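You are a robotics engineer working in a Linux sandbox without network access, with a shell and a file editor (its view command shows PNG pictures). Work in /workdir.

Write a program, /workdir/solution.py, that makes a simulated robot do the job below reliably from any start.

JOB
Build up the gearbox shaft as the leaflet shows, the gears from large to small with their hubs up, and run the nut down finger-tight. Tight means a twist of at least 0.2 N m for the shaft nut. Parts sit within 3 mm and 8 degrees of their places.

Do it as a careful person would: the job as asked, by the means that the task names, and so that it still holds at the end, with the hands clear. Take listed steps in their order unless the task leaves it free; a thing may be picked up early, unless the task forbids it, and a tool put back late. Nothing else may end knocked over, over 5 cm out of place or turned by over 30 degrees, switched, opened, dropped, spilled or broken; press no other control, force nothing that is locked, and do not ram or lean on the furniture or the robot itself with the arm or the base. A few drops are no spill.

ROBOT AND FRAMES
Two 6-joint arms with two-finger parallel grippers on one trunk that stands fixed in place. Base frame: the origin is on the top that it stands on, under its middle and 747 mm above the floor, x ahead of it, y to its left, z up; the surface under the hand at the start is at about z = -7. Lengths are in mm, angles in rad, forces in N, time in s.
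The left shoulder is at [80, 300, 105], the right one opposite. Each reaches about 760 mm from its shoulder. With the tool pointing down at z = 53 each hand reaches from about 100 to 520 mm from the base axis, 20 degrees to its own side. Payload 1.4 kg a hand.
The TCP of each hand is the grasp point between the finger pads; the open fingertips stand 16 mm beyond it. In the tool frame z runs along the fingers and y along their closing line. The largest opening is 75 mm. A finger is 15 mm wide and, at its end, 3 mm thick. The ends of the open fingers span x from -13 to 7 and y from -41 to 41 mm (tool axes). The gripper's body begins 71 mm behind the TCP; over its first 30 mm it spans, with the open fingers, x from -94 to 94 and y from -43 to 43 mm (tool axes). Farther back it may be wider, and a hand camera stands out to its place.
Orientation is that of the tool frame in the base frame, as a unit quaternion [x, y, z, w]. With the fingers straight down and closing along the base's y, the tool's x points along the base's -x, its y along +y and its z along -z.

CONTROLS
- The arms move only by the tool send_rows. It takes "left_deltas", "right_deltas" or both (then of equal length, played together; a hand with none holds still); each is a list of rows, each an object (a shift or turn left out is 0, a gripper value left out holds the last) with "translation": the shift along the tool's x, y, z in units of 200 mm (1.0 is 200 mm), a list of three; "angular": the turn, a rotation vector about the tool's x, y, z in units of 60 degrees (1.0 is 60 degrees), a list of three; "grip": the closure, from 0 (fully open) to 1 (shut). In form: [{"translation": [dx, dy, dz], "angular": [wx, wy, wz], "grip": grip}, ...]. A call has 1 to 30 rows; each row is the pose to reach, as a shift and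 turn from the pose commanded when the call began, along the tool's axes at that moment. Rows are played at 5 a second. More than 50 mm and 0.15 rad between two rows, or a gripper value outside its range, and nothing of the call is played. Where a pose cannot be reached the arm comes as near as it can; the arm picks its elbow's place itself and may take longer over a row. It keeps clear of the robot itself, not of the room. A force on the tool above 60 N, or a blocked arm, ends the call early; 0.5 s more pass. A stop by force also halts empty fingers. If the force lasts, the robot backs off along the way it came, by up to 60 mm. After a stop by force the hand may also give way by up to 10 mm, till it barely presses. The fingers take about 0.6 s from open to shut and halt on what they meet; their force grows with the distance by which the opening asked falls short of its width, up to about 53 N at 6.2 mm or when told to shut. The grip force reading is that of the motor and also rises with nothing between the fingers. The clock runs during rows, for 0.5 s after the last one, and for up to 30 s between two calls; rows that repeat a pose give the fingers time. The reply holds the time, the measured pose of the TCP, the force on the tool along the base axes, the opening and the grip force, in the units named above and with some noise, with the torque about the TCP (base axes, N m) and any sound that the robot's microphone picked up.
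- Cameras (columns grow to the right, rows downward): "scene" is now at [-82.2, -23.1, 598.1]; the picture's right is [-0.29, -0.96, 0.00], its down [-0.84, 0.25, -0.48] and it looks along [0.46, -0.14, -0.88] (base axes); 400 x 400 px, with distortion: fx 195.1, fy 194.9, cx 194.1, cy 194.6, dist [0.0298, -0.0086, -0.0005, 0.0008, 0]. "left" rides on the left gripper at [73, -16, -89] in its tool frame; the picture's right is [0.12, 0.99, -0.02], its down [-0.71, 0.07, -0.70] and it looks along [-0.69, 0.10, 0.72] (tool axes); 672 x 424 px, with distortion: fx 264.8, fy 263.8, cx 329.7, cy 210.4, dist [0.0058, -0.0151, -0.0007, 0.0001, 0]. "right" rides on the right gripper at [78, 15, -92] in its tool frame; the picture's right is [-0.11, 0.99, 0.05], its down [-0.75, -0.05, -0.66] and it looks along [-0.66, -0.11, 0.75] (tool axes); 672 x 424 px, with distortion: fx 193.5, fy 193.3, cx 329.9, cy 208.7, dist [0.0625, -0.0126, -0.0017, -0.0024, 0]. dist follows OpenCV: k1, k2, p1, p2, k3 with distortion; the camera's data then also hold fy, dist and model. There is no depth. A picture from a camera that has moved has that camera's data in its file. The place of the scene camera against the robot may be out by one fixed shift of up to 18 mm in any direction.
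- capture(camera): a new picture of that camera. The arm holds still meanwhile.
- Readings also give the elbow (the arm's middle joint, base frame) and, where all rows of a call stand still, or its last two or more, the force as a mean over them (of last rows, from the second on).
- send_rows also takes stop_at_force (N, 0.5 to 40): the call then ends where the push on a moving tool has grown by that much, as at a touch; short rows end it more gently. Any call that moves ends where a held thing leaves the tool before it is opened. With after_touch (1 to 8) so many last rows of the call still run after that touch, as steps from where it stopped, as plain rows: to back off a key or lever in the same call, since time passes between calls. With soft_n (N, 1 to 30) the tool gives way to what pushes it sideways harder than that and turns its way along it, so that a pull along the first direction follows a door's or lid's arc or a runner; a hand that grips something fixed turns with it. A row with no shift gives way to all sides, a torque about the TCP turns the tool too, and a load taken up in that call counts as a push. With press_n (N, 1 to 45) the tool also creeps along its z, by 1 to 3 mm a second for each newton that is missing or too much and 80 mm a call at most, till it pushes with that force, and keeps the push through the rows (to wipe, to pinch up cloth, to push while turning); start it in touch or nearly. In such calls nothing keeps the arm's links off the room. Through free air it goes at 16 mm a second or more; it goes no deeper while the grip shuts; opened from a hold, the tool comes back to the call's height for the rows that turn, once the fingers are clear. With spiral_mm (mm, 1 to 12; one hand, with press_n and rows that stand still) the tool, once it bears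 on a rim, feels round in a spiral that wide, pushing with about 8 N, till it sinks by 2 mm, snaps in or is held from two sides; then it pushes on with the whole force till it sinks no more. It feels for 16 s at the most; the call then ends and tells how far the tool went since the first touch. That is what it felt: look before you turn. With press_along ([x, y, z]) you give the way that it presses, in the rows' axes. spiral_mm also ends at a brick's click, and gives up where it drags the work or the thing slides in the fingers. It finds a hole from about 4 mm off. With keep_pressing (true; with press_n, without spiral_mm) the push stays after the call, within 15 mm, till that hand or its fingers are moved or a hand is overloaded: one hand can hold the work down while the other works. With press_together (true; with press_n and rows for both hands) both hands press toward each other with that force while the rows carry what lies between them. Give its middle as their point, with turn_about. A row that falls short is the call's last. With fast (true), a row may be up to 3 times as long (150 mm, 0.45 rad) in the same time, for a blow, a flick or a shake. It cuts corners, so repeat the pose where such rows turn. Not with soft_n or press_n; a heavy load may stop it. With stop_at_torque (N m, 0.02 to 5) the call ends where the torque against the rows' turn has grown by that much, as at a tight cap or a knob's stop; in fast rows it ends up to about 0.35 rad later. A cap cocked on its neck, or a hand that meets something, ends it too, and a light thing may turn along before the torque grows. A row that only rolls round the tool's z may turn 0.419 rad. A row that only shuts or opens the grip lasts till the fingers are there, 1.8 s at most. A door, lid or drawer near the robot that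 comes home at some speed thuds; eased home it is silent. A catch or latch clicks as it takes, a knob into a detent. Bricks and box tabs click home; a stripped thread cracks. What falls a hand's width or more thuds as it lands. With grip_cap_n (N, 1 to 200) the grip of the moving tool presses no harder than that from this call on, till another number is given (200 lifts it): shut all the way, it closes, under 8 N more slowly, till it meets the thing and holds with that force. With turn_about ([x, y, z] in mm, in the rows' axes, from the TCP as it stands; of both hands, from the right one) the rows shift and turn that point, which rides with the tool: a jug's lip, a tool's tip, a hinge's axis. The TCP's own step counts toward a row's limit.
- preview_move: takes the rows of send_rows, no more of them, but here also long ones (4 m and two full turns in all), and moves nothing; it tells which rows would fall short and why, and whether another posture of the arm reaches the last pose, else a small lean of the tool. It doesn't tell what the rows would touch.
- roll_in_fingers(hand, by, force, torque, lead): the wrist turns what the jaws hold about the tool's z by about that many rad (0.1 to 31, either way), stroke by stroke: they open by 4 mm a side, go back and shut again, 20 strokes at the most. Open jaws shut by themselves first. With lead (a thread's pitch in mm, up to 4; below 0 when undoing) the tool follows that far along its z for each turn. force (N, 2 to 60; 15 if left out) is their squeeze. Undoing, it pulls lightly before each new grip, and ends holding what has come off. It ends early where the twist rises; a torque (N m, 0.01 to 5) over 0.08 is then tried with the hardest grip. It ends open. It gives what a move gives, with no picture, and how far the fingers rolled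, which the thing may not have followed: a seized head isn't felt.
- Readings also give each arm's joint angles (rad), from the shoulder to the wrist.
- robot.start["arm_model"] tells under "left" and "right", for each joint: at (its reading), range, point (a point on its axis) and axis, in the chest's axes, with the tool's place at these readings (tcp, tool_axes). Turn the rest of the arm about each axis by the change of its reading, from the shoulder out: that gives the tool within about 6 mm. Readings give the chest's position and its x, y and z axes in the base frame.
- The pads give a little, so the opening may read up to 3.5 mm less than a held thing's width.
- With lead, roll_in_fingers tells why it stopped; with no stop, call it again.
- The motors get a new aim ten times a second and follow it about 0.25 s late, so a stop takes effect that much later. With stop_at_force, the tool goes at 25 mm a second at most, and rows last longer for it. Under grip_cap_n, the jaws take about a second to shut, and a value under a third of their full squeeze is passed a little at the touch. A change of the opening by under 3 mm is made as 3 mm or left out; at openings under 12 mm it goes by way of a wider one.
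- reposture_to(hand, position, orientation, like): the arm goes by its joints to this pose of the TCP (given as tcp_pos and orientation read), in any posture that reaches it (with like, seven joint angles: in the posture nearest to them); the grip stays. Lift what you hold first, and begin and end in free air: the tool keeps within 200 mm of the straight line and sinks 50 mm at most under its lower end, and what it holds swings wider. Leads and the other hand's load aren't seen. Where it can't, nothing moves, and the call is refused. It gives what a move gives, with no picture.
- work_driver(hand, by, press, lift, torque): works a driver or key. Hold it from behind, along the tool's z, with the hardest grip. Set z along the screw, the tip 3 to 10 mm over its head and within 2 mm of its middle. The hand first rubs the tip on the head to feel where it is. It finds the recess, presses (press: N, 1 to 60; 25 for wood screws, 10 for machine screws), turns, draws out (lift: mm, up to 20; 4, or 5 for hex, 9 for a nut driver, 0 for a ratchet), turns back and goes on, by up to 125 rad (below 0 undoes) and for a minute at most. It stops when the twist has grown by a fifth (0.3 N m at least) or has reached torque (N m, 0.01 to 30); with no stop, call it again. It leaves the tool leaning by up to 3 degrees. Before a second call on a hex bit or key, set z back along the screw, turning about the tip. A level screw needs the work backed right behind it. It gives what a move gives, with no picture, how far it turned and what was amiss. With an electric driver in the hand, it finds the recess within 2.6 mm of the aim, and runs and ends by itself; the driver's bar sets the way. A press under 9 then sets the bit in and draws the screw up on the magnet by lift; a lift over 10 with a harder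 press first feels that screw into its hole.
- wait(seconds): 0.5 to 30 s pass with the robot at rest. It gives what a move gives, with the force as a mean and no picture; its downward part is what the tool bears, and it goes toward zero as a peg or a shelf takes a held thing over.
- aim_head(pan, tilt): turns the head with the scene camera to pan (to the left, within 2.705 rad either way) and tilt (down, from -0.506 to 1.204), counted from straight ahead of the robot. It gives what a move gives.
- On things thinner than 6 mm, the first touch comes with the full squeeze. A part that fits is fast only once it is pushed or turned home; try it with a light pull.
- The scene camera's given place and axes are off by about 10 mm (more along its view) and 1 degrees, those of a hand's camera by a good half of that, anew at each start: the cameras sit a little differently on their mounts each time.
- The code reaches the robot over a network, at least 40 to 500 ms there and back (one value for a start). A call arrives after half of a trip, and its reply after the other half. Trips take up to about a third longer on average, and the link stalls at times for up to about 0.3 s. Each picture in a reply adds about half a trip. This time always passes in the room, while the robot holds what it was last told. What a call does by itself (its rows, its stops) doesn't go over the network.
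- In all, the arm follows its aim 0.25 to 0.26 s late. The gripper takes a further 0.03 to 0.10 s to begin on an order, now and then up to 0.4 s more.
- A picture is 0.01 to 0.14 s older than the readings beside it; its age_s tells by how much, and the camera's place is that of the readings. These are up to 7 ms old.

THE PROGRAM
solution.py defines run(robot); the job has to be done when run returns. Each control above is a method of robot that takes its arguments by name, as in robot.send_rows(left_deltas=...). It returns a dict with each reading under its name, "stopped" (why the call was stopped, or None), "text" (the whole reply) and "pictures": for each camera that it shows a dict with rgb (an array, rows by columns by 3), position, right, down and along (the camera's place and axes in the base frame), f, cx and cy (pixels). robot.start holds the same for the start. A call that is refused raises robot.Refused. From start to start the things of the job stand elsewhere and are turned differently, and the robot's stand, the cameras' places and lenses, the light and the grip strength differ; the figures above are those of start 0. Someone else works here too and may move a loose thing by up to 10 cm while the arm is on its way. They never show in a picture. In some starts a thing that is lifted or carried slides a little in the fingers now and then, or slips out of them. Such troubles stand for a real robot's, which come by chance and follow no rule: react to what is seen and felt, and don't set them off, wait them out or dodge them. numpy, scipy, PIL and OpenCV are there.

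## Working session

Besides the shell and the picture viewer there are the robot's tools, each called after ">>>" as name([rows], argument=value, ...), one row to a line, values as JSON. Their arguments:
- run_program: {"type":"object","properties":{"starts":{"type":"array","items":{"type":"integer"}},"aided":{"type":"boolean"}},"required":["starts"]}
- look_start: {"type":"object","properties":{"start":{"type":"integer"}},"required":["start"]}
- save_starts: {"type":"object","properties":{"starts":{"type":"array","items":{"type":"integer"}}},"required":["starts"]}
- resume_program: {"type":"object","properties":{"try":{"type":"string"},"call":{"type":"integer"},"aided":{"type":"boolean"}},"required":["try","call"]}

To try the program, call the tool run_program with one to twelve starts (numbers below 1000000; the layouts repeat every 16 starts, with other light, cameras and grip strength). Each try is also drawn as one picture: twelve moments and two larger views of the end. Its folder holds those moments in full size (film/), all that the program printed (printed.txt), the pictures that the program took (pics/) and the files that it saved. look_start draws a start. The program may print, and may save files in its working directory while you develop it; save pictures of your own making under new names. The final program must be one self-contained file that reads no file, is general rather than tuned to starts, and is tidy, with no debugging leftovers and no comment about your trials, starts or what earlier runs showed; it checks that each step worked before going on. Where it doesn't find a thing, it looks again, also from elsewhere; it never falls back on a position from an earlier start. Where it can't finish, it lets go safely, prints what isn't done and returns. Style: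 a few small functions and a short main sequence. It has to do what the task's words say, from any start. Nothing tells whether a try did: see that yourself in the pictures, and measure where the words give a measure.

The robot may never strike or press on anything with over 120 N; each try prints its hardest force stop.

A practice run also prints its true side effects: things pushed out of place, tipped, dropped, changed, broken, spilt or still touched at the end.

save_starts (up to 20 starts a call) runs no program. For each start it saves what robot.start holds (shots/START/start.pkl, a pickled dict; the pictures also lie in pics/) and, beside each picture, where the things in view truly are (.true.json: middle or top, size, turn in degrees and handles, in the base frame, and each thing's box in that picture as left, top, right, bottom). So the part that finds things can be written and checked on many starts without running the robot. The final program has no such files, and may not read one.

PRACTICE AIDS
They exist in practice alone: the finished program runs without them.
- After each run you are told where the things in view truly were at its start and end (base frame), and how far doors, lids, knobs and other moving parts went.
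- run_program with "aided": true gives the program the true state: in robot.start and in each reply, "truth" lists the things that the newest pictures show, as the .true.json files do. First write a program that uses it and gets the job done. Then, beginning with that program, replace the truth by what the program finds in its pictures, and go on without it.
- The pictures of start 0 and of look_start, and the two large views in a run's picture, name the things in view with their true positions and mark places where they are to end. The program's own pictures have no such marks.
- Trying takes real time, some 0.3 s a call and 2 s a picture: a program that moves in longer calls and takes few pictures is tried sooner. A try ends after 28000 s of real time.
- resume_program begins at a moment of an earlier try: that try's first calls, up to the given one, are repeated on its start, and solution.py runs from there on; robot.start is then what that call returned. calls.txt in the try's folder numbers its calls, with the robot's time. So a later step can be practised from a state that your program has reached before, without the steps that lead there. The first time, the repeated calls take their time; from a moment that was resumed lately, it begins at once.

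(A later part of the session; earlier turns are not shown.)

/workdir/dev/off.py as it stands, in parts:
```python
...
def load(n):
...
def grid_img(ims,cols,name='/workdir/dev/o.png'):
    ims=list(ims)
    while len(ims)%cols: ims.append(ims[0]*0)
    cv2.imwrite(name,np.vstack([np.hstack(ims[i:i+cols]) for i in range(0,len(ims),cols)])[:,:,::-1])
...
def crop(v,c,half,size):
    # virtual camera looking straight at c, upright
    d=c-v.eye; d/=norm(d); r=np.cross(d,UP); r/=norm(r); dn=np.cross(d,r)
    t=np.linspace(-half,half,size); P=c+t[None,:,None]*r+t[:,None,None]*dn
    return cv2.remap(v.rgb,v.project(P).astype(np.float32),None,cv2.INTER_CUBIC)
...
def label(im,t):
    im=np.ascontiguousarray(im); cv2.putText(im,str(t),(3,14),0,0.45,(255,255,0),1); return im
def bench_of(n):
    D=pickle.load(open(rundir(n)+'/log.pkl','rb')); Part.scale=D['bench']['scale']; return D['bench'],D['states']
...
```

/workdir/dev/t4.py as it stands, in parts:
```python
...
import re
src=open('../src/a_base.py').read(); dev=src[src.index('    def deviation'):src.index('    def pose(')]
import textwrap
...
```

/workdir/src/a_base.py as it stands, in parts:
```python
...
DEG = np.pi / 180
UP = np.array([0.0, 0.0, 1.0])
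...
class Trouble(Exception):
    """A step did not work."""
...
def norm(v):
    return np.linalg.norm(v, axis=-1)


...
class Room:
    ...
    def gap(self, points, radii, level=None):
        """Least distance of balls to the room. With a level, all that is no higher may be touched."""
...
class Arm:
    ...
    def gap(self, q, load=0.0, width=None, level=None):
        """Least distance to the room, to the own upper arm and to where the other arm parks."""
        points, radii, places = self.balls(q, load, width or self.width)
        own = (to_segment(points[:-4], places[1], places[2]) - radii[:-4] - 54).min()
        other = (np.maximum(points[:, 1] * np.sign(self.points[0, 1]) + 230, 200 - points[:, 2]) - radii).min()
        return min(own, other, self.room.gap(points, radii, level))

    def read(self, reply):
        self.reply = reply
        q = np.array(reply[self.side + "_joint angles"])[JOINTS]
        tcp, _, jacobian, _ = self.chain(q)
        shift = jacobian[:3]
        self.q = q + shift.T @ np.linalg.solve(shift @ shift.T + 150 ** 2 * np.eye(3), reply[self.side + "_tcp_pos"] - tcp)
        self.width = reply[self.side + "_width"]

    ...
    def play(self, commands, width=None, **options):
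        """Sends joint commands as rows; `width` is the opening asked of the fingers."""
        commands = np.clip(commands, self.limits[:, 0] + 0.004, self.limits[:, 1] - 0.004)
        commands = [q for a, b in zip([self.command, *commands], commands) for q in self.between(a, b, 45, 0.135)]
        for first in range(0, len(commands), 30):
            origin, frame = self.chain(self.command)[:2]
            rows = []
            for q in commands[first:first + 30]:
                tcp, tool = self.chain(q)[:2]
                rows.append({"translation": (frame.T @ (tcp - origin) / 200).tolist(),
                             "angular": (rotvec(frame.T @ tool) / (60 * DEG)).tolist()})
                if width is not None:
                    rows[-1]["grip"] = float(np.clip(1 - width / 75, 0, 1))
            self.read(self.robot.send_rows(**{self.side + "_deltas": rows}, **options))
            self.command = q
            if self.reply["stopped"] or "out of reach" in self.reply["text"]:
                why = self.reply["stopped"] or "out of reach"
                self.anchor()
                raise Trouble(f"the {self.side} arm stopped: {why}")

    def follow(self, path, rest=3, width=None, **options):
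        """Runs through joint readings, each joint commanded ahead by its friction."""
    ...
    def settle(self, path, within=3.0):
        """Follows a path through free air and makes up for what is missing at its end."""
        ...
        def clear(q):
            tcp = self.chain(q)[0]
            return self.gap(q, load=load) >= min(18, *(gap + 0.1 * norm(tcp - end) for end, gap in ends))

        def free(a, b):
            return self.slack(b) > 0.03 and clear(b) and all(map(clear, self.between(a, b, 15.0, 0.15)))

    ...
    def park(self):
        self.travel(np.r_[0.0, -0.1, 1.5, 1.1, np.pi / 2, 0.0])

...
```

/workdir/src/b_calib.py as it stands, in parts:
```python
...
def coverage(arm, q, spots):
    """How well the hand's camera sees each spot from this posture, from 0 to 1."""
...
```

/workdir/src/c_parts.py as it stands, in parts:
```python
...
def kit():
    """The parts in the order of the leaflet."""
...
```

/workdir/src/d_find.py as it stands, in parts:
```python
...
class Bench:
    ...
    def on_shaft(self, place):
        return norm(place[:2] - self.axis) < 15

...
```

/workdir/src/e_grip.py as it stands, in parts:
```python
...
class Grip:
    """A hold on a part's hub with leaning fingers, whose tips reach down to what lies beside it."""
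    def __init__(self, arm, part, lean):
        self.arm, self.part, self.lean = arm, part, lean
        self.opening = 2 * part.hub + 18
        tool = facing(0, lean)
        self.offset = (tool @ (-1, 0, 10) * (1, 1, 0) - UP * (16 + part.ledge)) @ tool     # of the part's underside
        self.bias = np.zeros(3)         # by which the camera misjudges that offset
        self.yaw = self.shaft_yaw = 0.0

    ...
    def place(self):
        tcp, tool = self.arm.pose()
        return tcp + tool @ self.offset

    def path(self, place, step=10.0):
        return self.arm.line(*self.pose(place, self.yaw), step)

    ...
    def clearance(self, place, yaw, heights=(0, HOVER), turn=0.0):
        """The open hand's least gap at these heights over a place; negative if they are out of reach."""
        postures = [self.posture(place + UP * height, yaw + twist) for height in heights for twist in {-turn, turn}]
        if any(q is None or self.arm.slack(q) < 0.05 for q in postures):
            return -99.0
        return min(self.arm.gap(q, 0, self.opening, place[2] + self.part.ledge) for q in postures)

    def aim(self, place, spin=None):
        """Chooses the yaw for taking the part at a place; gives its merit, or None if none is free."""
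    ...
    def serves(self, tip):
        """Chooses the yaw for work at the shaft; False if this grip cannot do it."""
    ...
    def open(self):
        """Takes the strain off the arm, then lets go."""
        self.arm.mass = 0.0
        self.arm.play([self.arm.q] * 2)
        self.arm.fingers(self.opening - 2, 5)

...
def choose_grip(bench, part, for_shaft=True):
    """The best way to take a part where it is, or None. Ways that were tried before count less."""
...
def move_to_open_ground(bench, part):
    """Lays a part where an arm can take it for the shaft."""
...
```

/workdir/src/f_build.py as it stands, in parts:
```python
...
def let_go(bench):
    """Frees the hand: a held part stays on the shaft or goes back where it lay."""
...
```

```bash
cd /workdir && cat src/e_grip.py
```

```text
# ---------------------------------------------------------------- taking and putting down

HOVER, DEPTH = 45.0, 72.0               # how high parts are lifted, how far the hand can follow them down the shaft
TWIST, STROKE = 14 * DEG, 60 * DEG      # the hand's turn either way to match splines, and its stroke on the nut
PITCH, TIGHT = 1.6, 0.38                # the thread's pitch, the rise of twist (N m) at which the nut is tight


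class Grip:
    """A hold on a part's hub with leaning fingers, whose tips reach down to what lies beside it."""

    def __init__(self, arm, part, lean):
        self.arm, self.part, self.lean = arm, part, lean
        self.opening = 2 * part.hub + 18
        tool = facing(0, lean)
        self.offset = (tool @ (-1, 0, 10) * (1, 1, 0) - UP * (16 + part.ledge)) @ tool     # of the part's underside
        self.bias = np.zeros(3)         # by which the camera misjudges that offset
        self.yaw = self.shaft_yaw = 0.0

    def pose(self, place, yaw):
        tool = facing(yaw, self.lean)
        return place - tool @ self.offset, tool

    def posture(self, place, yaw):
        return self.arm.solve(*self.pose(place, yaw))

    def place(self):
        tcp, tool = self.arm.pose()
        return tcp + tool @ self.offset

    def path(self, place, step=10.0):
        return self.arm.line(*self.pose(place, self.yaw), step)

    def holds(self):
        return -3.5 < self.arm.width - 2 * self.part.hub < 2.5

    def clearance(self, place, yaw, heights=(0, HOVER), turn=0.0):
        """The open hand's least gap at these heights over a place; negative if they are out of reach."""
        postures = [self.posture(place + UP * height, yaw + twist) for height in heights for twist in {-turn, turn}]
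        if any(q is None or self.arm.slack(q) < 0.05 for q in postures):
            return -99.0
        return min(self.arm.gap(q, 0, self.opening, place[2] + self.part.ledge) for q in postures)

    def aim(self, place, spin=None):
        """Chooses the yaw for taking the part at a place; gives its merit, or None if none is free."""
        heading, turns, best = self.arm.heading(place), np.arange(-110, 111, 10) * DEG, None
        if self.part.hexagon and spin is not None:
            turns = wrap(spin + 90 * DEG - heading, 60 * DEG) + np.arange(-2, 3) * 60 * DEG
        for turn in sorted(turns, key=abs):
            if best is not None and best > 12 - 4 * abs(turn):
                break
            gap = self.clearance(place, heading + turn)
            if gap > 1 and (best is None or min(gap, 12) - 4 * abs(turn) > best):
                best, self.yaw = min(gap, 12) - 4 * abs(turn), heading + turn
        return best

    def serves(self, tip):
        """Chooses the yaw for work at the shaft; False if this grip cannot do it."""
        turn = STROKE / 2 + 2 * DEG if self.part.hexagon else TWIST
        for aside in np.array([0, 10, -10, 20, -20, 30, -30]) * DEG:
            self.shaft_yaw = self.arm.heading(tip) + aside
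            if (self.clearance(tip, self.shaft_yaw, (16,), turn) > 8
                    and self.posture(tip - UP * DEPTH, self.shaft_yaw) is not None):
                return True
        return False

    def shut(self):
        self.arm.fingers(0)
        self.arm.mass = self.part.mass * self.holds()

    def open(self):
        """Takes the strain off the arm, then lets go."""
        self.arm.mass = 0.0
        self.arm.play([self.arm.q] * 2)
        self.arm.fingers(self.opening - 2, 5)

    def sighting(self):
        """Where the hand's camera sees the held part, in the tool's frame."""
        view = self.arm.look()
        frame = view.tool @ facing(0, self.lean).T
        guess = np.r_[view.tcp + view.tool @ (self.offset + self.bias), np.cross(UP, frame[:, 2])[:2], self.yaw + 90 * DEG]
        pose, c = fit(self.part, [view], guess, [3, 0.7, 3, 0.01, 0.015, 0], (4, 2, 0.8), np.kron(np.eye(2), frame))
        note("sight", view.k, (pose[:3] - guess[:3]) @ frame, c, self.arm.width - 2 * self.part.hub, tr(self.part))
        return (pose[:3] - view.tcp) @ view.tool


def choose_grip(bench, part, for_shaft=True):
    """The best way to take a part where it is, or None. Ways that were tried before count less."""
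    place, options = part.place, []
    bench.mark(part, None)
    for arm, lean in itertools.product(bench.arms, (20, 26, 32, 14, 8) if for_shaft else (20, 32, 8, -5, -20, -35)):
        grip = Grip(arm, part, lean * DEG)
        if for_shaft and not grip.serves(bench.tips[arm]):
            continue
        merit = 12 if bench.on_shaft(place) else grip.aim(place, part.spin)
        if merit is not None:
            merit -= 0.2 * abs(lean - 21) + 0.01 * norm(bench.axis - arm.points[0, :2])
            options.append((merit - sum(2 * (a is arm) + 2 * (b == grip.lean) for a, b in part.tried), grip))
    bench.mark(part, place)
    return max(options, key=lambda option: option[0])[1] if options else None


def hover(bench, grip):
    """Goes over the part and measures its place anew."""
    arm, part, place = grip.arm, grip.part, grip.part.place
    part.tried.append((arm, grip.lean))
    arm.travel(grip.posture(place + UP * HOVER, grip.yaw), width=grip.opening)
    bench.mark(part, None)
    view = arm.look()
    pose, contrast = fit(part, [view], np.r_[place, 0, 0, part.spin], [3, 3, 0, 0, 0, 0.2 * part.hexagon], (4, 2, 0.8))
    note("hover", view.k, arm.side, grip.lean / DEG, (grip.yaw - arm.heading(place)) / DEG, grip.clearance(place, grip.yaw), (pose[:3] - place)[:2], (pose[5] - part.spin) / DEG, contrast, tr(part))
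    if contrast < max(0.3 - 0.03 * len(part.tried), 0.18):
        raise Trouble(f"the {part.name} is no longer where it was")
    grip.yaw += pose[5] - part.spin
    part.last, part.spin = pose[:3], pose[5]


def take(bench, grip):
    """Picks the part up."""
    hover(bench, grip)
    arm, part, place, bench.grip = grip.arm, grip.part, grip.part.last, grip
    arm.settle(grip.path(place + UP * 18, 5), 2.0)
    arm.follow(grip.path(place - UP * 2.5, 3))
    down = grip.place() - place
    grip.shut()
    note("shut", down, grip.place() - place, arm.width - 2 * part.hub, tr(part))
    if not grip.holds():
        raise Trouble(f"the fingers missed the {part.name}")
    tcp, tool = arm.pose()
    grip.offset = (place - tcp) @ tool * (1, 0, 1)
    seen = grip.sighting()
    sight = seen - arm.mount[0]
    grip.offset = (seen - sight * (tool[2] @ (seen - grip.offset)) / (tool[2] @ sight)) * (1, 0, 1)
    grip.bias = seen - grip.offset
    arm.follow(grip.path(place + UP * HOVER))
    if not grip.holds():
        raise Trouble(f"the {part.name} slipped out")


def put_down(bench, grip, place):
    grip.arm.travel(grip.posture(place + UP * HOVER, grip.yaw), grip.part.radius)
    grip.arm.settle(grip.path(place + UP * 16, 5))
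    grip.arm.follow(grip.path(place - UP * 5, 2))
    grip.open()
    bench.mark(grip.part, np.r_[grip.place()[:2], place[2]])
    grip.arm.follow(grip.path(place + UP * HOVER))
    bench.grip = None


def move_to_open_ground(bench, part):
    """Lays a part where an arm can take it for the shaft."""
    grip, origin = choose_grip(bench, part, for_shaft=False), part.place
    if grip is None:
        bench.mark(part, None)
        raise Trouble(f"no hand can get at the {part.name}")
    there = Grip(grip.arm, part, grip.lean)
    spots = [np.array([x, y, bench.room.table]) for x in range(180, 420, 30) for y in range(-340, 210, 30)]
    for spot in sorted(spots, key=lambda spot: norm(spot - origin)):
        bench.mark(part, None)
        if bench.room.gap(spot[None], part.radius, spot[2]) > 25 and (there.aim(spot) or 0) > 9:
            part.place = spot
            if choose_grip(bench, part):
                bench.mark(part, origin)
                note("relay", part.name, origin, spot)
                take(bench, grip)
                part.spin, grip.yaw = part.spin + there.yaw - grip.yaw, there.yaw
                return put_down(bench, grip, spot)
    bench.mark(part, origin)
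    part.tried.append((grip.arm, grip.lean))
    raise Trouble(f"there is no free place for the {part.name}")
```

```bash
cd /workdir && cat src/f_build.py src/z_dev.py; cat dev/mk.sh dev/s.sh dev/f.sh
```

```text
# ---------------------------------------------------------------- work at the shaft

def rosette(path, radius):
    """Adds wrist sweeps through the middle, in ever new directions, that feel for a bore."""
    count = np.arange(len(path))
    sweep = radius / 195 * np.sin(count * np.pi / 3) * np.exp(1j * (0.21 * count + RANDOM.uniform(0, np.pi)))
    return [*(path + np.outer(sweep.real, np.eye(6)[3]) + np.outer(sweep.imag, np.eye(6)[4])), path[-1]]


def feel_down(grip, tip, depth, radius):
    """Lowers the part toward a depth below the tip while feeling about; gives the depth reached."""
    path = grip.path(tip - UP * depth, 0.5)
    grip.arm.follow(rosette(path + path[-1:] * (22 - len(path)), radius))
    note("feel", depth, radius, grip.place() - tip, tr(grip.part))
    return tip[2] - grip.place()[2]


def go_over_tip(grip, tip):
    arm, grip.yaw = grip.arm, grip.shaft_yaw + STROKE / 2 * grip.part.hexagon
    tcp = grip.pose(tip + UP * 32, grip.yaw)[0]
    postures = [arm.solve(tcp, facing(grip.yaw, grip.lean + more * DEG)) for more in (0, 4, 8, 12)]
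    arm.travel(next((q for q in postures if q is not None), None), grip.part.radius)
    arm.settle(grip.path(tip + UP * 16, 3))


def fetch(bench, grip, tip):
    """Takes the part from where it lies and sets it over the shaft's thread."""
    take(bench, grip)
    go_over_tip(grip, tip)
    slide = (grip.sighting() - grip.bias - grip.offset) * (1, 0, 1)
    if norm(slide) > 1.5:
        grip.offset = grip.offset + slide
    grip.arm.settle(grip.path(tip + UP * 7, 2), 1.5)
    note("ready", grip.place() - tip, tr(grip.part))
    depth, enough = (7, 1) if grip.part.hexagon else (14, 7)
    for radius in (2.5, 4.0, 5.5, 7.0):
        if feel_down(grip, tip, depth + radius - 2.5, radius) > enough and grip.holds():
            return
    raise Trouble(f"the {grip.part.name} does not go over the shaft")


def grasp_on_shaft(grip, place):
    for lift in (1.5, -1.0, 4.0):
        grip.arm.settle(grip.path(place + UP * lift), 1.5)
        grip.shut()
        if grip.holds():
            return
        note("missed", grip.arm.width, grip.place() - place)
        grip.open()
    raise Trouble(f"the fingers do not find the {grip.part.name} on the shaft")


def lower(grip, tip, seat):
    """Twists the part onto the ribs and follows it down. If it stays on them, letting go will centre it."""
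    shoulder = THREAD * Part.scale
    for turn in (0, 1, -1, 1, -1):
        grip.yaw = grip.shaft_yaw + turn * TWIST
        if feel_down(grip, tip, shoulder + 13, 4.0) > shoulder + 7:
            return grip.arm.follow(grip.path(np.r_[tip[:2], max(tip[2] - DEPTH, seat[2] + 2)], 4))


def run_down(grip, tip, seat):
    """Turns the nut, a sixth of a turn to each grip, till the twist has risen enough."""
    arm, twists, height = grip.arm, [0.1] * 6, grip.place()[2]
    for stroke in range(80):
        level = grip.place()[2] - (4 if stroke == 0 else 0.3)
        for _ in range(6):
            grip.yaw -= STROKE / 6
            arm.follow(grip.path(np.r_[tip[:2], level]), rest=2)
            twists.append(arm.reply[arm.side + "_ft_torque"][2])
            if twists[-1] > np.median(twists) + TIGHT:
                note("tight", stroke, np.array(twists[-6:]), np.median(twists), max(twists[:-4]), tr(grip.part))
                return
        note("stroke", stroke, np.array(twists[-6:]), grip.place() - tip, arm.width, tr(grip.part))
        grip.open()
        grip.yaw += STROKE
        height = max(height - PITCH / 6, seat[2] + 2)
        grasp_on_shaft(grip, np.r_[tip[:2], height])
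    raise Trouble("the nut does not get tight")


def let_go(bench):
    """Frees the hand: a held part stays on the shaft or goes back where it lay."""
    grip = bench.grip
    if grip is None:
        return
    part, tip, place = grip.part, bench.tips[grip.arm], grip.place()
    threaded = bench.on_shaft(place) and place[2] < tip[2] - (1 if part.hexagon else 7)
    if grip.holds() and not threaded and place[2] > part.last[2] + 4 and grip.aim(part.last) is not None:
        return put_down(bench, grip, part.last)
    grip.open()
    bench.grip, part.last = None, place
    clear = tip[2] + 16 if bench.on_shaft(place) else bench.room.table + HOVER
    if place[2] < clear:
        grip.arm.follow(grip.path(np.r_[place[:2], clear], 8))
    if threaded:
        bench.mark(part, place_on_shaft(bench, grip.arm, part))


def place_on_shaft(bench, arm, part):
    """Looks at the stack: the part is in its seat, or still where it was let go, or neither (None)."""
    tip, views = bench.tips[arm], []
    for turn in (-0.35, 0.35):
        yaw = arm.heading(tip) + turn
        postures = [arm.solve(tip + rot(UP * yaw) @ (-55, 0, 30), facing(yaw, lean * DEG)) for lean in (15, 20, 25, 30, 35)]
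        arm.travel(next((q for q in postures if q is not None), None), width=60)
        views.append(arm.look())
    fits = [fit(part, views, np.r_[bench.axis, height, 0, 0, 0], [0.7, 0.7, 1.2, 0, 0, 0.5 * part.hexagon], (1.5, 0.8))
            for height in (bench.seat(part)[2], part.last[2])]
    pose, contrast = max(fits, key=lambda found: found[1])
    note("seat", [v.k for v in views], [(round(f[0][2] - bench.seat(part)[2], 1), round(float(f[1]), 2)) for f in fits], tr(part))
    return pose[:3] if contrast > 0.19 else None


def mount(bench, part):
    """One try at putting a part in its seat; True if it is there afterwards."""
    grip = choose_grip(bench, part)
    if grip is None:
        return move_to_open_ground(bench, part)
    tip, seat = bench.tips[grip.arm], bench.seat(part)
    if bench.on_shaft(part.place):
        go_over_tip(grip, tip)
        bench.grip = grip
        grip.arm.fingers(grip.opening)
        grasp_on_shaft(grip, part.place)
    else:
        fetch(bench, grip, tip)
    if part.hexagon:
        run_down(grip, tip, seat)
    elif seat[2] < tip[2] - 25:
        lower(grip, tip, seat)
    let_go(bench)
    return part.place is not None and part.place[2] < seat[2] + 3


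def clear_away(bench, part):
    """True if the stack below a part will leave room to take it; else it is moved away."""
    if norm(part.place[:2] - bench.axis) > 130:
        return True
    below = bench.parts[:bench.parts.index(part)]
    stack = {other.name: (*bench.axis, other.radius + 3, bench.seat(other)[2] + other.height) for other in below}
    free, bench.room.posts = bench.room.posts, {**bench.room.posts, **stack}
    grip = choose_grip(bench, part)
    bench.room.posts = free
    if grip and all(norm(part.place[:2] - bench.axis) > other.radius + part.radius + 8 for other in below):
        return True
    return move_to_open_ground(bench, part)


def persist(step, bench, part):
    """Repeats a step till it is done; after trouble it frees the hand and looks for the part anew."""
    for _ in range(16):
        if part.place is None and bench.grip is None:
            bench.search(part)
        try:
            if bench.grip is not None:
                let_go(bench)
            elif step(bench, part):
                return
        except Trouble as trouble:
            note("TROUBLE", trouble, tr(part))
    raise Trouble(f"the {part.name} could not be mounted")


def run(robot):
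    bench = Bench(robot)
    try:
        bench.explore()
        for part in bench.parts:
            persist(clear_away, bench, part)
        for part in bench.parts:
            persist(mount, bench, part)
            bench.done.append(part)
    except Trouble as trouble:
        print(f"Stopped: {trouble}. Not done:", ", ".join(part.name for part in bench.parts if part not in bench.done))
    let_go(bench)
    bench.room.busy.park()


import pickle, time, traceback
_LOG, _SETTLE = [], []
_NOTES = open("notes.txt", "w")
_N = [0]
np.set_printoptions(precision=2, suppress=True, linewidth=220, legacy="1.25")


def _flat(a):
    for x in a:
        if isinstance(x, tuple):
            yield "("
            yield from _flat(x)
            yield ")"
        else:
            yield x


def note(*a):
    a = list(_flat(a))
    print(f"[{_N[0]}]", *[round(float(x), 2) if isinstance(x, (float, np.floating)) else x for x in a], file=_NOTES, flush=True)


_TRUTH = {}
_NAMES = dict(zip([p.name for p in kit()], ['large ball bearing', 'large gear', 'medium splined gear', 'brass selector sleeve', 'medium plain gear', 'small gear', 'black spacer', 'small ball bearing', 'shaft washer', 'shaft nut']))


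def tr(part):
    t = _TRUTH.get(_NAMES[part.name])
    return f"T{[round(c) for c in t['centre']]} y{t['yaw']:.0f} t{t['tilt']}" if t else ""


class Spy:
    def __init__(self, robot):
        self.robot, self.start, self.Refused = robot, robot.start, robot.Refused
        if "left" not in self.start["pictures"] or "right" not in self.start["pictures"]:
            self.start = dict(self.start, pictures={c: robot.capture(camera=c)["pictures"][c] for c in ("left", "right", "scene")})
            import os
            note("resumed", os.path.exists("/workdir/runs"), os.getcwd())
        _TRUTH.update({t["name"]: t for t in robot.start.get("truth", [])})

    def __getattr__(self, name):
        def call(**k):
            r = getattr(self.robot, name)(**k)
            _N[0] += 1
            _TRUTH.update({t["name"]: t for t in r.get("truth", [])})
            if r.get("stopped") or "sound" in r["text"] or "out of reach" in r["text"]:
                note("REPLY", name, [l for l in r["text"].split("\n") if not l.startswith(("left_", "right_", "chest", "head"))])
            _LOG.append((name, {a: b for a, b in k.items() if "deltas" not in a}, {a: b for a, b in r.items() if a != "pictures"}))
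            return r
        return call


_VIEWS = []
_look = Arm.look


def _spy_look(self):
    v = _look(self)
    v.n = _N[0]
    v.k = len(_VIEWS)
    _VIEWS.append(v)
    return v


Arm.look = _spy_look


def plain(o, skip=("robot", "room", "arm", "reply", "arms")):
    return {k: v for k, v in vars(o).items() if k not in skip and not k.startswith("_")}


def _room(room):
    return dict(plain(room), busy=None, posts={getattr(k, "name", k): v for k, v in room.posts.items()})


def _state(b):
    return pickle.loads(pickle.dumps({"room": _room(b.room), "scale": Part.scale, "errors": [a.errors for a in b.arms], "plates": b.plates, "axis": getattr(b, "axis", None),
            "tips": [b.tips.get(a) for a in b.arms], "done": len(b.done), "places": [(p.place, p.spin) for p in b.parts],
            "busy": b.room.busy and b.room.busy.side}))


_B, _STATES = [], {}
_explore, _persist = Bench.explore, persist


def _spy_explore(b):
    _B.append(b)
    if "RESUME" not in globals():
        return _explore(b)
    import glob
    s = pickle.load(open(glob.glob(f"/workdir/runs/{RESUME[0]}")[0] + "/log.pkl", "rb"))["states"][RESUME[1]]
    vars(b.room).update(s["room"])
    by = {p.name: p for p in b.parts}
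    b.room.posts = {by.get(k, k): v for k, v in b.room.posts.items()}
    Part.scale, b.plates, b.axis, b.tips, b.done = s["scale"], s["plates"], s["axis"], dict(zip(b.arms, s["tips"])), b.parts[:s["done"]]
    for a, e in zip(b.arms, s["errors"]):
        a.errors = e
        if a.side == s["busy"]:
            b.room.busy = a
    for p, (place, spin) in zip(b.parts, s["places"]):
        p.place, p.spin = place, spin


def persist(step, b, part):
    if part in b.done or (step is clear_away and b.done):
        return
    if step is mount or not _STATES:
        _STATES[_N[0]] = _state(b)
        note("=====", part.name)
    return _persist(step, b, part)


Bench.explore = _spy_explore
_run = run


def run(robot):
    t = time.process_time()
    try:
        _run(Spy(robot))
    except Exception:
        note(traceback.format_exc()[-900:])
        print("CRASH", traceback.format_exc()[-150:])
    finally:
        note("cpu", time.process_time() - t, "views", len(_VIEWS))
        arms = {v.arm.side: v.arm for v in _VIEWS}
        pickle.dump({"log": _LOG, "settle": _SETTLE, "views": [dict(plain(v), side=v.arm.side, rgb=cv2.imencode(".png", v.rgb)[1]) for v in _VIEWS],
                     "arms": {s: plain(a) for s, a in arms.items()},
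                     "bench": _state(_B[0]) if _B else None, "states": _STATES,
                     "room": _room(_VIEWS[0].arm.room) if _VIEWS else None}, open("log.pkl", "wb"))
#!/bin/bash
cd /workdir
{ for f in src/[a-y]_*.py "$@" src/z_dev.py; do cat $f; echo; echo; done; } > solution.py
python3 -m py_compile solution.py && wc -l solution.py
#!/bin/bash
# summary of a run: s.sh RUN [pattern]
for d in /workdir/runs/$(printf %03d $1)_start*; do echo "== $(basename $d)"; grep -E "${2:-TROUBLE|REPLY|relay|tight|cpu|Error|search}" $d/notes.txt | tr -s ' ' | sed 's/"[a-z]* joints allow[^"]*", //; s/; the commanded pose is now the measured one//; s/\.0\([], ]\)/\1/g; s/\[ /[/g; s/ \]/]/g' | cut -c1-${3:-220}; done
#!/bin/bash
/workdir/dev/n.sh $1 ${4:-150} | awk -F'[][]' -v a=$2 -v b=$3 '$2>=a && $2<=b' | grep -v -E "located|REPLY"
```

```bash
cd /workdir && cat dev/off.py dev/n.sh dev/c.py dev/v.py; dev/s.sh 25 | head -40; ls runs/025_start5 | head -20
```

```text
import sys,pickle,glob,time,os
import numpy as np
np.set_printoptions(precision=2,suppress=True,linewidth=220,legacy="1.25")
def note(*a): print(*[round(float(x),2) if isinstance(x,(float,np.floating)) else x for x in a])
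for _f in sorted(glob.glob('/workdir/src/[a-y]_*.py')): exec(compile(open(_f).read(),_f,'exec'))
def rundir(n):
    n=str(n).split(':'); return glob.glob('/workdir/runs/%03d_start%s'%(int(n[0]),n[1] if len(n)>1 else '*'))[0]
NAMES=['large ball bearing', 'large gear', 'medium splined gear', 'brass selector sleeve', 'medium plain gear', 'small gear', 'black spacer', 'small ball bearing', 'shaft washer', 'shaft nut']
def truth_of(log):
    T={}
    for l in log: T.update({t['name']:t for t in l[2].get('truth',[])})
    return T
S21=[0, 1, 3, 4, 5, 6, 7, 9, 10, 13, 14, 15]
def load(n):
    D=pickle.load(open(rundir(n)+'/log.pkl','rb'))
    room=Room(); vars(room).update(D['room']); arms={}
    for s,d in D['arms'].items():
        a=Arm.__new__(Arm); vars(a).update(d); a.room=room; arms[s]=a
    views=[]
    for d in D['views']:
        v=View.__new__(View); vars(v).update(d); v.arm=arms[d['side']]; v.rgb=cv2.imdecode(d['rgb'],1); views.append(v)
    return room,arms,views,D['log']
def grid_img(ims,cols,name='/workdir/dev/o.png'):
    ims=list(ims)
    while len(ims)%cols: ims.append(ims[0]*0)
    cv2.imwrite(name,np.vstack([np.hstack(ims[i:i+cols]) for i in range(0,len(ims),cols)])[:,:,::-1])
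def refine_free(views,room,its=2):
    from scipy import sparse
    C0=np.array([v.eye for v in views]); R0=np.array([v.frame for v in views]); n=len(views); x=np.zeros((n,6)); pri=np.tile([.7,.7,.7,.003,.003,.003],n)
    def res(x):
        C=C0+x[:,:3]; R=Rotation.from_rotvec(x[:,3:]).as_matrix()@R0
        s=np.einsum("nkij,nkj->nki",R[pairs],rays); l=(room.table-C[pairs][...,2:])/s[...,2:]; p=(C[pairs]+s*l)[...,:2]
        return (p[:,0]-p[:,1])/l.mean(1),C,R
    for it in range(its):
        pairs,rays=match_texture(views,room.table,1,4,True)
        for loose in (3,1,1):
            r=res(x)[0]; w=np.repeat(.4/np.hypot(.3*loose,norm(r)),2); rows=[];cols=[];vals=[]
            for i in range(n):
                sel=np.where((pairs==i).any(1))[0]
                for k in range(6):
                    y=x.copy(); y[i,k]+=1e-5; d=(res(y)[0][sel]-r[sel])/1e-5
                    rows+=[2*sel,2*sel+1]; cols+=[sel*0+i*6+k]*2; vals+=[d[:,0],d[:,1]]
            rows=np.concatenate(rows); A=sparse.csr_matrix((np.concatenate(vals)*w[rows],(rows,np.concatenate(cols))),shape=(r.size,6*n))
            x-=np.linalg.solve((A.T@A).toarray()+np.diag(1/pri**2),A.T@(w*r.ravel())+x.ravel()/pri**2).reshape(n,6)
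        r,C,R=res(x); print('free',np.median(norm(r)),x.std(0)*[1,1,1,57,57,57])
        for v,c,f in zip(views,C,R): v.eye,v.frame=c,f
def patch(v,c,half,ppm,img=None):
    t=np.arange(-half*ppm,half*ppm)/ppm; X,Y=np.meshgrid(-t,-t,indexing='ij')
    px=v.project(np.stack([X,Y,0*X],-1)+c).astype(np.float32)
    return cv2.remap(v.rgb if img is None else img,px,None,cv2.INTER_CUBIC)
def crop(v,c,half,size):
    # virtual camera looking straight at c, upright
    d=c-v.eye; d/=norm(d); r=np.cross(d,UP); r/=norm(r); dn=np.cross(d,r)
    t=np.linspace(-half,half,size); P=c+t[None,:,None]*r+t[:,None,None]*dn
    return cv2.remap(v.rgb,v.project(P).astype(np.float32),None,cv2.INTER_CUBIC)
def draw(v,part,pose,half=30,size=330):
    c=pose[:3]+UP*part.height/2; im=crop(v,c,half,size).copy()
    o=Outline(v,part,pose,1); W=(pose[:3]+o.points@frames_of(pose).T)[o.weights>0]
    return mark(im,v,c,half,W)
def mark(im,v,c,half,W,col=(0,255,0)):
    size=len(im); d=c-v.eye; D=norm(d); d=d/D; r=np.cross(d,UP); r/=norm(r); dn=np.cross(d,r); W=W-v.eye
    for p in (np.c_[W@r,W@dn]/(W@d)[:,None]*D/half+1)*(size-1)/2: cv2.circle(im,tuple(np.round(p).astype(int).tolist()),1,col,-1)
    return im
def label(im,t):
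    im=np.ascontiguousarray(im); cv2.putText(im,str(t),(3,14),0,0.45,(255,255,0),1); return im
def bench_of(n):
    D=pickle.load(open(rundir(n)+'/log.pkl','rb')); Part.scale=D['bench']['scale']; return D['bench'],D['states']
def q_at(log,arm,n):
    arm.read(log[n-1][2]); return arm.q
#!/bin/bash
IFS=: read a b <<< "$1"
cat /workdir/runs/$(printf %03d $a)_start${b:-*}/notes.txt | tr -s ' ' | sed 's/\.0\([], ]\)/\1/g; s/\[ /[/g; s/ \]/]/g' | cut -c1-${2:-200}
# usage: c.py run cols half size x,y,z k k k : crops about a point
exec(open('/workdir/dev/off.py').read())
room,arms,views,log=load(sys.argv[1])
c=np.array(eval(sys.argv[5]),float) if sys.argv[5]!='tcp' else None
grid_img([label(crop(views[int(k)],c if c is not None else views[int(k)].tcp+views[int(k)].tool[:,2]*20,float(sys.argv[3]),int(sys.argv[4])),k) for k in sys.argv[6:]],int(sys.argv[2]))
# usage: v.py run cols scale k k k
exec(open('/workdir/dev/off.py').read())
room,arms,views,log=load(sys.argv[1])
s=float(sys.argv[3])
grid_img([label(cv2.resize(views[int(k)].rgb[::-1,::-1],None,fx=s,fy=s,interpolation=cv2.INTER_AREA if s<1 else cv2.INTER_CUBIC),k) for k in sys.argv[4:]],int(sys.argv[2]))
== 025_start5
[117] relay small bearing [249.45 19.12 0.09] [180. -10. -7.04]
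[133] TROUBLE no hand can get at the nut T[347, -55, -4] y112 t0
[170] search nut 130 16 T[347, -55, -4] y112 t0
[170] TROUBLE no hand can get at the nut T[347, -55, -4] y112 t0
[206] search nut 130 16 T[347, -55, -4] y112 t0
[206] TROUBLE no hand can get at the nut T[347, -55, -4] y112 t0
[243] search nut 130 16 T[347, -55, -4] y112 t0
[243] TROUBLE no hand can get at the nut T[347, -55, -4] y112 t0
[280] search nut 130 16 T[347, -55, -4] y112 t0
[280] TROUBLE no hand can get at the nut T[347, -55, -4] y112 t0
[318] search nut 130 16 T[347, -55, -4] y112 t0
[318] TROUBLE no hand can get at the nut T[347, -55, -4] y112 t0
[356] search nut 130 16 T[347, -55, -4] y112 t0
[356] TROUBLE no hand can get at the nut T[347, -55, -4] y112 t0
[393] search nut 130 16 T[347, -55, -4] y112 t0
[393] TROUBLE no hand can get at the nut T[347, -55, -4] y112 t0
[432] search nut 130 16 T[347, -55, -4] y112 t0
[432] TROUBLE no hand can get at the nut T[347, -55, -4] y112 t0
[470] search nut 130 16 T[347, -55, -4] y112 t0
[470] TROUBLE no hand can get at the nut T[347, -55, -4] y112 t0
[507] search nut 130 16 T[347, -55, -4] y112 t0
[507] TROUBLE no hand can get at the nut T[347, -55, -4] y112 t0
[544] search nut 130 16 T[347, -55, -4] y112 t0
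[544] TROUBLE no hand can get at the nut T[347, -55, -4] y112 t0
[583] search nut 130 16 T[347, -55, -4] y112 t0
[583] TROUBLE no hand can get at the nut T[347, -55, -4] y112 t0
[619] search nut 130 16 T[347, -55, -4] y112 t0
[619] TROUBLE no hand can get at the nut T[347, -55, -4] y112 t0
[657] search nut 130 16 T[347, -55, -4] y112 t0
[657] TROUBLE no hand can get at the nut T[347, -55, -4] y112 t0
[695] search nut 130 16 T[347, -55, -4] y112 t0
[695] TROUBLE no hand can get at the nut T[347, -55, -4] y112 t0
[696] cpu 297.22 views 294
== 025_start6
[205] relay brass sleeve [148.53 244.62 -3.42] [180. 200. -3.42]
[374] TROUBLE the fingers missed the washer T[235, -143, 13] y-104 t19
[395] search washer 130 8 T[232, -144, 9] y-106 t0
[464] search washer 900 32 T[232, -144, 9] y-106 t0
[918] tight 41 [0.11 0.1 0.09 0.19 0.44 0.72] 0.1 0.16 T[272, -36, 162] y-118 t0
calls.txt
film
film.png
log.pkl
notes.txt
pics
printed.txt
solution.py
```

```bash
cd /workdir && cat > dev/t13.py <<'E'
exec(open('/workdir/dev/off.py').read())
room,arms,views,log=load('25:5')
b,st=bench_of('25:5')
c=np.array([347,-55,-2.])
best=sorted(range(len(views)),key=lambda k:-coverage(views[k].arm,views[k].q,c[None])[0])[:6]
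print(room.slabs,room.table,b['places'],room.posts)
grid_img([label(crop(views[k],c,55,330),k) for k in best],3)
E
python3 dev/t13.py; grep located runs/025_start5/notes.txt | grep nut | cut -c1-150 | head -16
```

```text
[((290.22857666015625, -102.63972473144531), array([[ 0.04, -1.  ],
       [ 1.  ,  0.04]]), array([37.18, 62.26]), 1.957166371409114), ((286.76873779296875, 1.7612190246582031), array([[ 0.02, -1.  ],
       [ 1.  ,  0.02]]), array([54.93, 41.24]), 1.957166371409114)] -7.042833628590886 [(array([336.97, 251.17,  -0.97]), 0.0), (array([336.17, 110.11,  -7.04]), 0.0), (array([ 274.3 , -258.75,   -7.04]), 0.0), (array([444.11, -21.71,  -7.04]), 0.0), (array([197.99, 226.62,  -7.04]), 0.0), (array([ 155.66, -151.18,   -7.04]), 0.0), (array([160.21,  62.65,  -7.04]), 0.0), (array([179.72, -10.74,  -7.04]), 0.0), (array([ 261.45, -104.12,   10.15]), 0.0), (None, -0.08731444723140944)] {0: (0, 0, 40, 700), 1: (0, 0, 62, 50), 2: (60, 300, 60, 200), 3: (60, 230, 54, 18), 4: (60, 360, 54, 18), 5: (60, -300, 60, 200), 6: (60, -230, 54, 18), 7: (60, -360, 54, 18), ('peg', 0): (261.25, -103.75, 9, 14.957166371409114), 'shaft': (287.89919927746615, -0.0683339474878243, 10, 173.0851663714091), 'boss': (287.89919927746615, -0.0683339474878243, 23, 21.661166371409116), 'large bearing': (336.9704793554201, 251.17163149576734, 25.880000000000003, 12.447634568623974), 'large gear': (336.1650174430694, 110.10958117787168, 44.80800000000001, 1.6931663714091147), 'medium splined gear': (274.30358257854107, -258.7510055911846, 38.88, 1.6931663714091147), 'brass sleeve': (444.1143166450264, -21.71067581483162, 24.632, 8.661166371409115), 'medium plain gear': (197.9943096618677, 226.62208986424548, 32.952, 1.6931663714091147), 'small gear': (155.65559406805968, -151.18383034056401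, 27.024, 1.6931663714091147), 'black spacer': (160.20541099430196, 62.65074679965779, 17.247999999999998, 6.581166371409115), 'small bearing': (179.7219478529032, -10.744877036719428, 23.592000000000002, 4.501166371409115), 'washer': (261.4494422824415, -104.12300802924578, 16.728, 14.098282660128952)}
[117] located nut 0.9 [348.22 -52.4   -7.41] -0.37 0 0.43 T[347, -55, -4] y112 t0
[170] located nut 0.91 [348.21 -52.45  -7.46] -0.41 0 0.48 T[347, -55, -4] y112 t0
[206] located nut 0.91 [348.31 -52.57  -6.85] 0.19 0 0.48 T[347, -55, -4] y112 t0
[243] located nut 0.92 [348.09 -52.4   -8.12] -1.08 0 0.48 T[347, -55, -4] y112 t0
[280] located nut 0.91 [348.01 -52.45  -7.65] -0.6 0 0.5 T[347, -55, -4] y112 t0
[318] located nut 0.92 [348.41 -53.06  -8.86] -1.82 0 0.5 T[347, -55, -4] y112 t0
[356] located nut 0.92 [348.14 -52.69  -7.81] -0.76 0 0.51 T[347, -55, -4] y112 t0
[393] located nut 0.91 [347.85 -52.43  -8.67] -1.63 0 0.45 T[347, -55, -4] y112 t0
[432] located nut 0.89 [347.93 -52.39  -7.56] -0.52 0 0.46 T[347, -55, -4] y112 t0
[470] located nut 0.92 [347.78 -52.86  -8.89] -1.85 0 0.5 T[347, -55, -4] y112 t0
[507] located nut 0.92 [348.23 -53.03  -8.01] -0.97 0 0.5 T[347, -55, -4] y112 t0
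[544] located nut 0.92 [348.19 -52.32  -7.73] -0.69 0 0.48 T[347, -55, -4] y112 t0
[583] located nut 0.91 [348.11 -52.35  -7.62] -0.57 0 0.44 T[347, -55, -4] y112 t0
[619] located nut 0.92 [347.8  -52.51  -7.91] -0.87 0 0.5 T[347, -55, -4] y112 t0
[657] located nut 0.91 [347.9  -52.35  -7.94] -0.9 0 0.45 T[347, -55, -4] y112 t0
[695] located nut 0.91 [347.89 -52.37  -8.26] -1.21 0 0.42 T[347, -55, -4] y112 t0
```

View /workdir/dev/o.png

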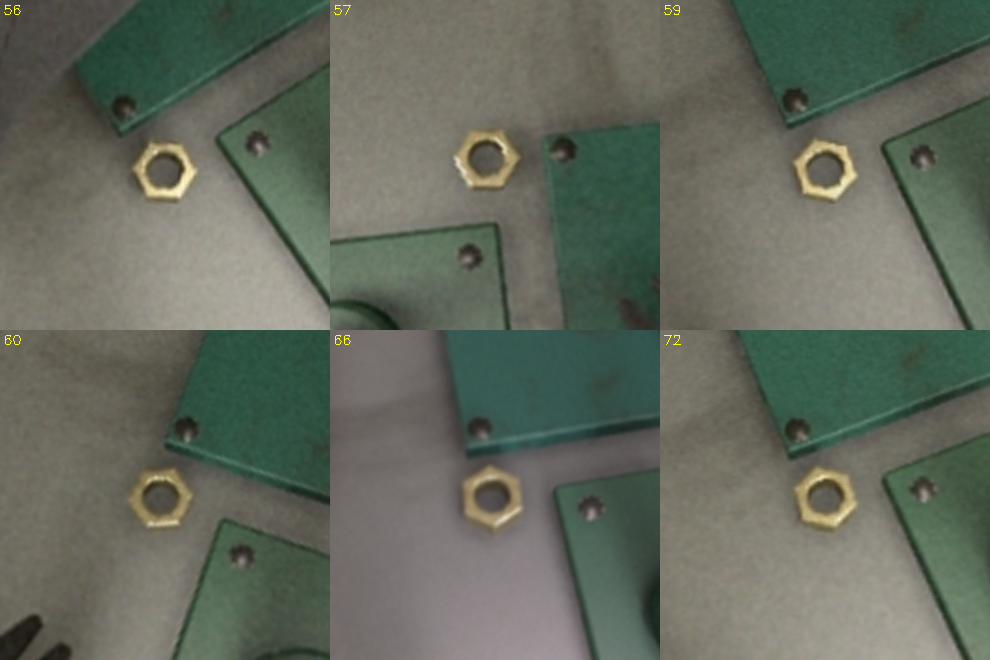

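```bash
cd /workdir && cat > dev/t13.py <<'E'
exec(open('/workdir/dev/off.py').read())
room,arms,views,log=load('25:5')
b,st=bench_of('25:5')
c=np.array([348.2,-52.4,room.table])
nut=kit()[-1]
for s,arm in arms.items():
  for spare in (18,10):
    for lean in (20,8):
        g=Grip(arm,nut,lean*DEG); g.opening=2*nut.hub+spare
        print(s,spare,lean,np.array([g.clearance(c,y*DEG) for y in range(-150,151,10)]).round().astype(int))
print(list(range(-150,151,10)))
E
python3 dev/t13.py; dev/f.sh 25:6 360 376
```

```text
left 18 20 [ -1   2   2   0  -2  -3  -3  -3  -1  -7 -21 -13  -6  -8  -8  -8  -8  -5  -2   1   0 -99 -99 -99 -99 -99 -99 -99 -99 -99 -99]
left 18 8 [  0   2   1   0  -2  -3  -3  -3  -1 -15 -24 -11  -6  -8  -9  -9  -8  -5  -2   1   0  -1 -99 -99 -99 -99 -99 -99 -99 -99 -99]
left 10 20 [ -2   0   2   3   2   1   1   1   1  -7 -21 -13  -3  -4  -5  -5  -5  -4  -3  -1   1 -99 -99 -99 -99 -99 -99 -99 -99 -99 -99]
left 10 8 [ -2   0   2   2   1   0   0   0  -1 -15 -24 -11  -3  -4  -5  -5  -5  -4  -3  -1   0   1 -99 -99 -99 -99 -99 -99 -99 -99 -99]
right 18 20 [-99 -99 -99 -99 -99 -99 -99 -99 -99   1  -2 -15 -20  -8  -8  -8  -8  -5  -2   1   0  -1  -2  -3  -3  -3  -6  -3  -3  -5  -7]
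right 18 8 [-99 -99 -99 -99 -99 -99 -99 -99  -1   0  -2 -12 -26 -15  -9  -9  -8  -5  -2   1   0  -1  -2  -3  -3  -4 -16 -20 -10 -15 -11]
right 10 20 [-99 -99 -99 -99 -99 -99 -99 -99 -99   1  -1 -15 -20  -6  -5  -5  -5  -4  -3  -1   1   1   1   1   1   0  -4  -4   0  -2  -3]
right 10 8 [-99 -99 -99 -99 -99 -99 -99 -99   1   2   0 -12 -26 -15  -5  -5  -5  -4  -3  -1   0   1   1   0   0  -4 -16 -21 -10 -15 -13]
[-150, -140, -130, -120, -110, -100, -90, -80, -70, -60, -50, -40, -30, -20, -10, 0, 10, 20, 30, 40, 50, 60, 70, 80, 90, 100, 110, 120, 130, 140, 150]
[365] seat [92, 93] [(-0.4, 0.36), (-0.3, 0.36)] T[272, -35, 148] y-56 t0
[365] ===== washer
[370] hover 94 left 20 0 7.65 [0.13 0.35] 0 0.56 T[254, -142, 17] y-86 t0
[374] shut [0.84 0.3 1.49] [3.01 0.21 2.76] -26.58 T[235, -143, 13] y-104 t19
[374] TROUBLE the fingers missed the washer T[235, -143, 13] y-104 t19
```

```bash
cd /workdir && for r in 022 023 024 025; do for d in runs/${r}_*; do awk '/=====/{p=$3" "$4} /\] shut/{print p, $0}' $d/notes.txt | tr -s ' ' | sed 's/T\[.*//' | grep -E "^(washer|nut|black|small bea)" | sed "s/^/${d#runs/} /"; done; done | cut -c1-120
```

```text
022_start2 black spacer [323] shut [-1.79 -0.75 0.98] [-1.42 -0.61 1.07] -1.56 
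022_start2 small bearing [346] shut [-1.58 -0.5 0.91] [-0.79 -0.4 1.07] -1.41 
022_start2 washer [370] shut [ 0.99 -1.17 -0.43] [ 0.67 -1.51 -0.35] -1.44 
022_start2 nut [392] shut [-0.56 -0.22 0.62] [-0.63 0.66 0.54] -1.03 
023_start0 black spacer [268] shut [-1.59 -0.65 1.19] [-0.48 1.21 0.47] -1.5 
023_start0 small bearing [292] shut [-1.13 -0.66 0.98] [-0.55 -0. 0.91] -1.87 
023_start0 washer [369] shut [-1.52 -0.98 1.29] [-0.26 -0.39 1.26] -1.68 
023_start0 nut [391] shut [-2.63 0.68 -0.21] [ 1.23 -2.28 -0.24] -1.29 
023_start1 black spacer [329] shut [-0.88 -0.52 -0.73] [-0.48 -0.52 -0.69] -1.65 
023_start1 small bearing [357] shut [ 0.92 -1.34 -0.26] [ 0.65 -1.42 -0.85] -1.83 
023_start1 washer [475] shut [-0.74 1.21 11.19] [-10.52 -7.65 8.41] -28.09 
023_start1 washer [519] shut [ 0.03 -0.53 8.63] [-8.3 -7.35 8.57] -28.09 
023_start1 washer [562] shut [-0.5 0.01 9.03] [-9.11 -6.7 8.66] -28.09 
023_start1 washer [606] shut [-0.03 -0.36 8.52] [-8.5 -8.19 8.49] -28.09 
023_start3 black spacer [281] shut [-1.72 -3.55 0.54] [-0.83 -0.34 0.26] -1.48 
023_start3 small bearing [306] shut [-1.29 0.39 0.05] [-0.99 0.21 -0.14] -1.3 
023_start3 washer [333] shut [ 0.3 0.24 -2.12] [ 0.17 -0.02 -3.05] -1.34 
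023_start3 nut [376] shut [-0.71 -2. -0.27] [-1.3 -1.29 -0.6 ] -0.97 
025_start6 black spacer [319] shut [-0.83 0.69 -0.11] [ 0.12 -0.06 -0.24] -1.29 
025_start6 small bearing [347] shut [-0.14 -0.76 0.63] [ 0.13 -0.5 0.49] -1.28 
025_start6 washer [374] shut [0.84 0.3 1.49] [3.01 0.21 2.76] -26.58 
025_start6 washer [470] shut [-1.37 -1.38 1.26] [-0.57 -3.65 0.86] -1.38 
025_start6 nut [491] shut [-2.32 -0.45 1.22] [-1.56 -0.22 1.2 ] -0.62 
```

```bash
cd /workdir && python3 - <<'E'
import re
p='src/e_grip.py'; s=open(p).read()
s=s.replace('''    def __init__(self, arm, part, lean):
        self.arm, self.part, self.lean = arm, part, lean
        self.opening = 2 * part.hub + 18
''','''    def __init__(self, arm, part, lean, spare=18):
        self.arm, self.part, self.lean = arm, part, lean
        self.opening = 2 * part.hub + spare
''')
s=s.replace('''    def aim(self, place, spin=None):
        """Chooses the yaw for taking the part at a place; gives its merit, or None if none is free."""
''','''    def aim(self, place, spin=None, least=1.0):
        """Chooses the yaw for taking the part at a place; gives its merit, or None if none leaves the least gap."""
''')
s=s.replace('''            if gap > 1 and (best is None or min(gap, 12) - 4 * abs(turn) > best):
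                best, self.yaw = min(gap, 12) - 4 * abs(turn), heading + turn
''','''            merit = min(4 * gap - 6, gap, 12) - 4 * abs(turn)
            if gap > least and (best is None or merit > best):
                best, self.yaw = merit, heading + turn
''')
s=s.replace('''    for arm, lean in itertools.product(bench.arms, (20, 26, 32, 14, 8) if for_shaft else (20, 32, 8, -5, -20, -35)):
        grip = Grip(arm, part, lean * DEG)
        if for_shaft and not grip.serves(bench.tips[arm]):
            continue
        merit = 12 if bench.on_shaft(place) else grip.aim(place, part.spin)
        if merit is not None:
            merit -= 0.2 * abs(lean - 21) + 0.01 * norm(bench.axis - arm.points[0, :2])
''','''    leans, spares = ((20, 26, 32, 14, 8), (18,)) if for_shaft else ((20, 32, 8, -5, -20, -35), (18, 11))
    for arm, lean, spare in itertools.product(bench.arms, leans, spares):
        grip = Grip(arm, part, lean * DEG, spare)
        if not for_shaft:
            merit = grip.aim(place, least=-3)
        elif grip.serves(bench.tips[arm]):
            merit = 12 if bench.on_shaft(place) else grip.aim(place, part.spin)
        else:
            continue
        if merit is not None:
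            merit += spare / 2 - 0.2 * abs(lean - 21) - 0.01 * norm(bench.axis - arm.points[0, :2])
''')
s=s.replace('''    arm.follow(grip.path(place - UP * 2.5, 3))
''','''    if place[2] > bench.room.table + 13:        # on the peg there is nothing for the fingertips to rest on
        arm.settle(grip.path(place - UP * 5, 3), 2.0)
    else:
        arm.follow(grip.path(place - UP * 3, 3))
''')
open(p,'w').write(s)
p='src/f_build.py'; s=open(p).read()
s=s.replace('''    stack = {other.name: (*bench.axis''','''    stack = {other: (*bench.axis''')
s=s.replace('''        return True
    return move_to_open_ground(bench, part)


def persist''','''        return True
    return not choose_grip(bench, part, for_shaft=False) or move_to_open_ground(bench, part)


def persist''')
s=s.replace('''    let_go(bench)
    bench.room.busy.park()
''','''    withdraw(bench)
''')
s=s.replace('''def run(robot):''','''def withdraw(bench):
    """Lets go of anything still held and takes the hands clear."""
    for _ in range(4):
        try:
            let_go(bench)
            return bench.room.busy.park()
        except Trouble as trouble:
            print(f"While withdrawing: {trouble}.")


def run(robot):''')
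open(p,'w').write(s)
p='src/a_base.py'; s=open(p).read()
s=s.replace('''            self.read(self.robot.send_rows(**{self.side + "_deltas": rows}, **options))
            self.command = q
''','''            try:
                self.read(self.robot.send_rows(**{self.side + "_deltas": rows}, **options))
            except self.robot.Refused as refusal:
                raise Trouble(f"the {self.side} arm did not move: {refusal}") from None
            self.command = q
''')
open(p,'w').write(s)
E
dev/mk.sh
```

```text
1404 solution.py
```

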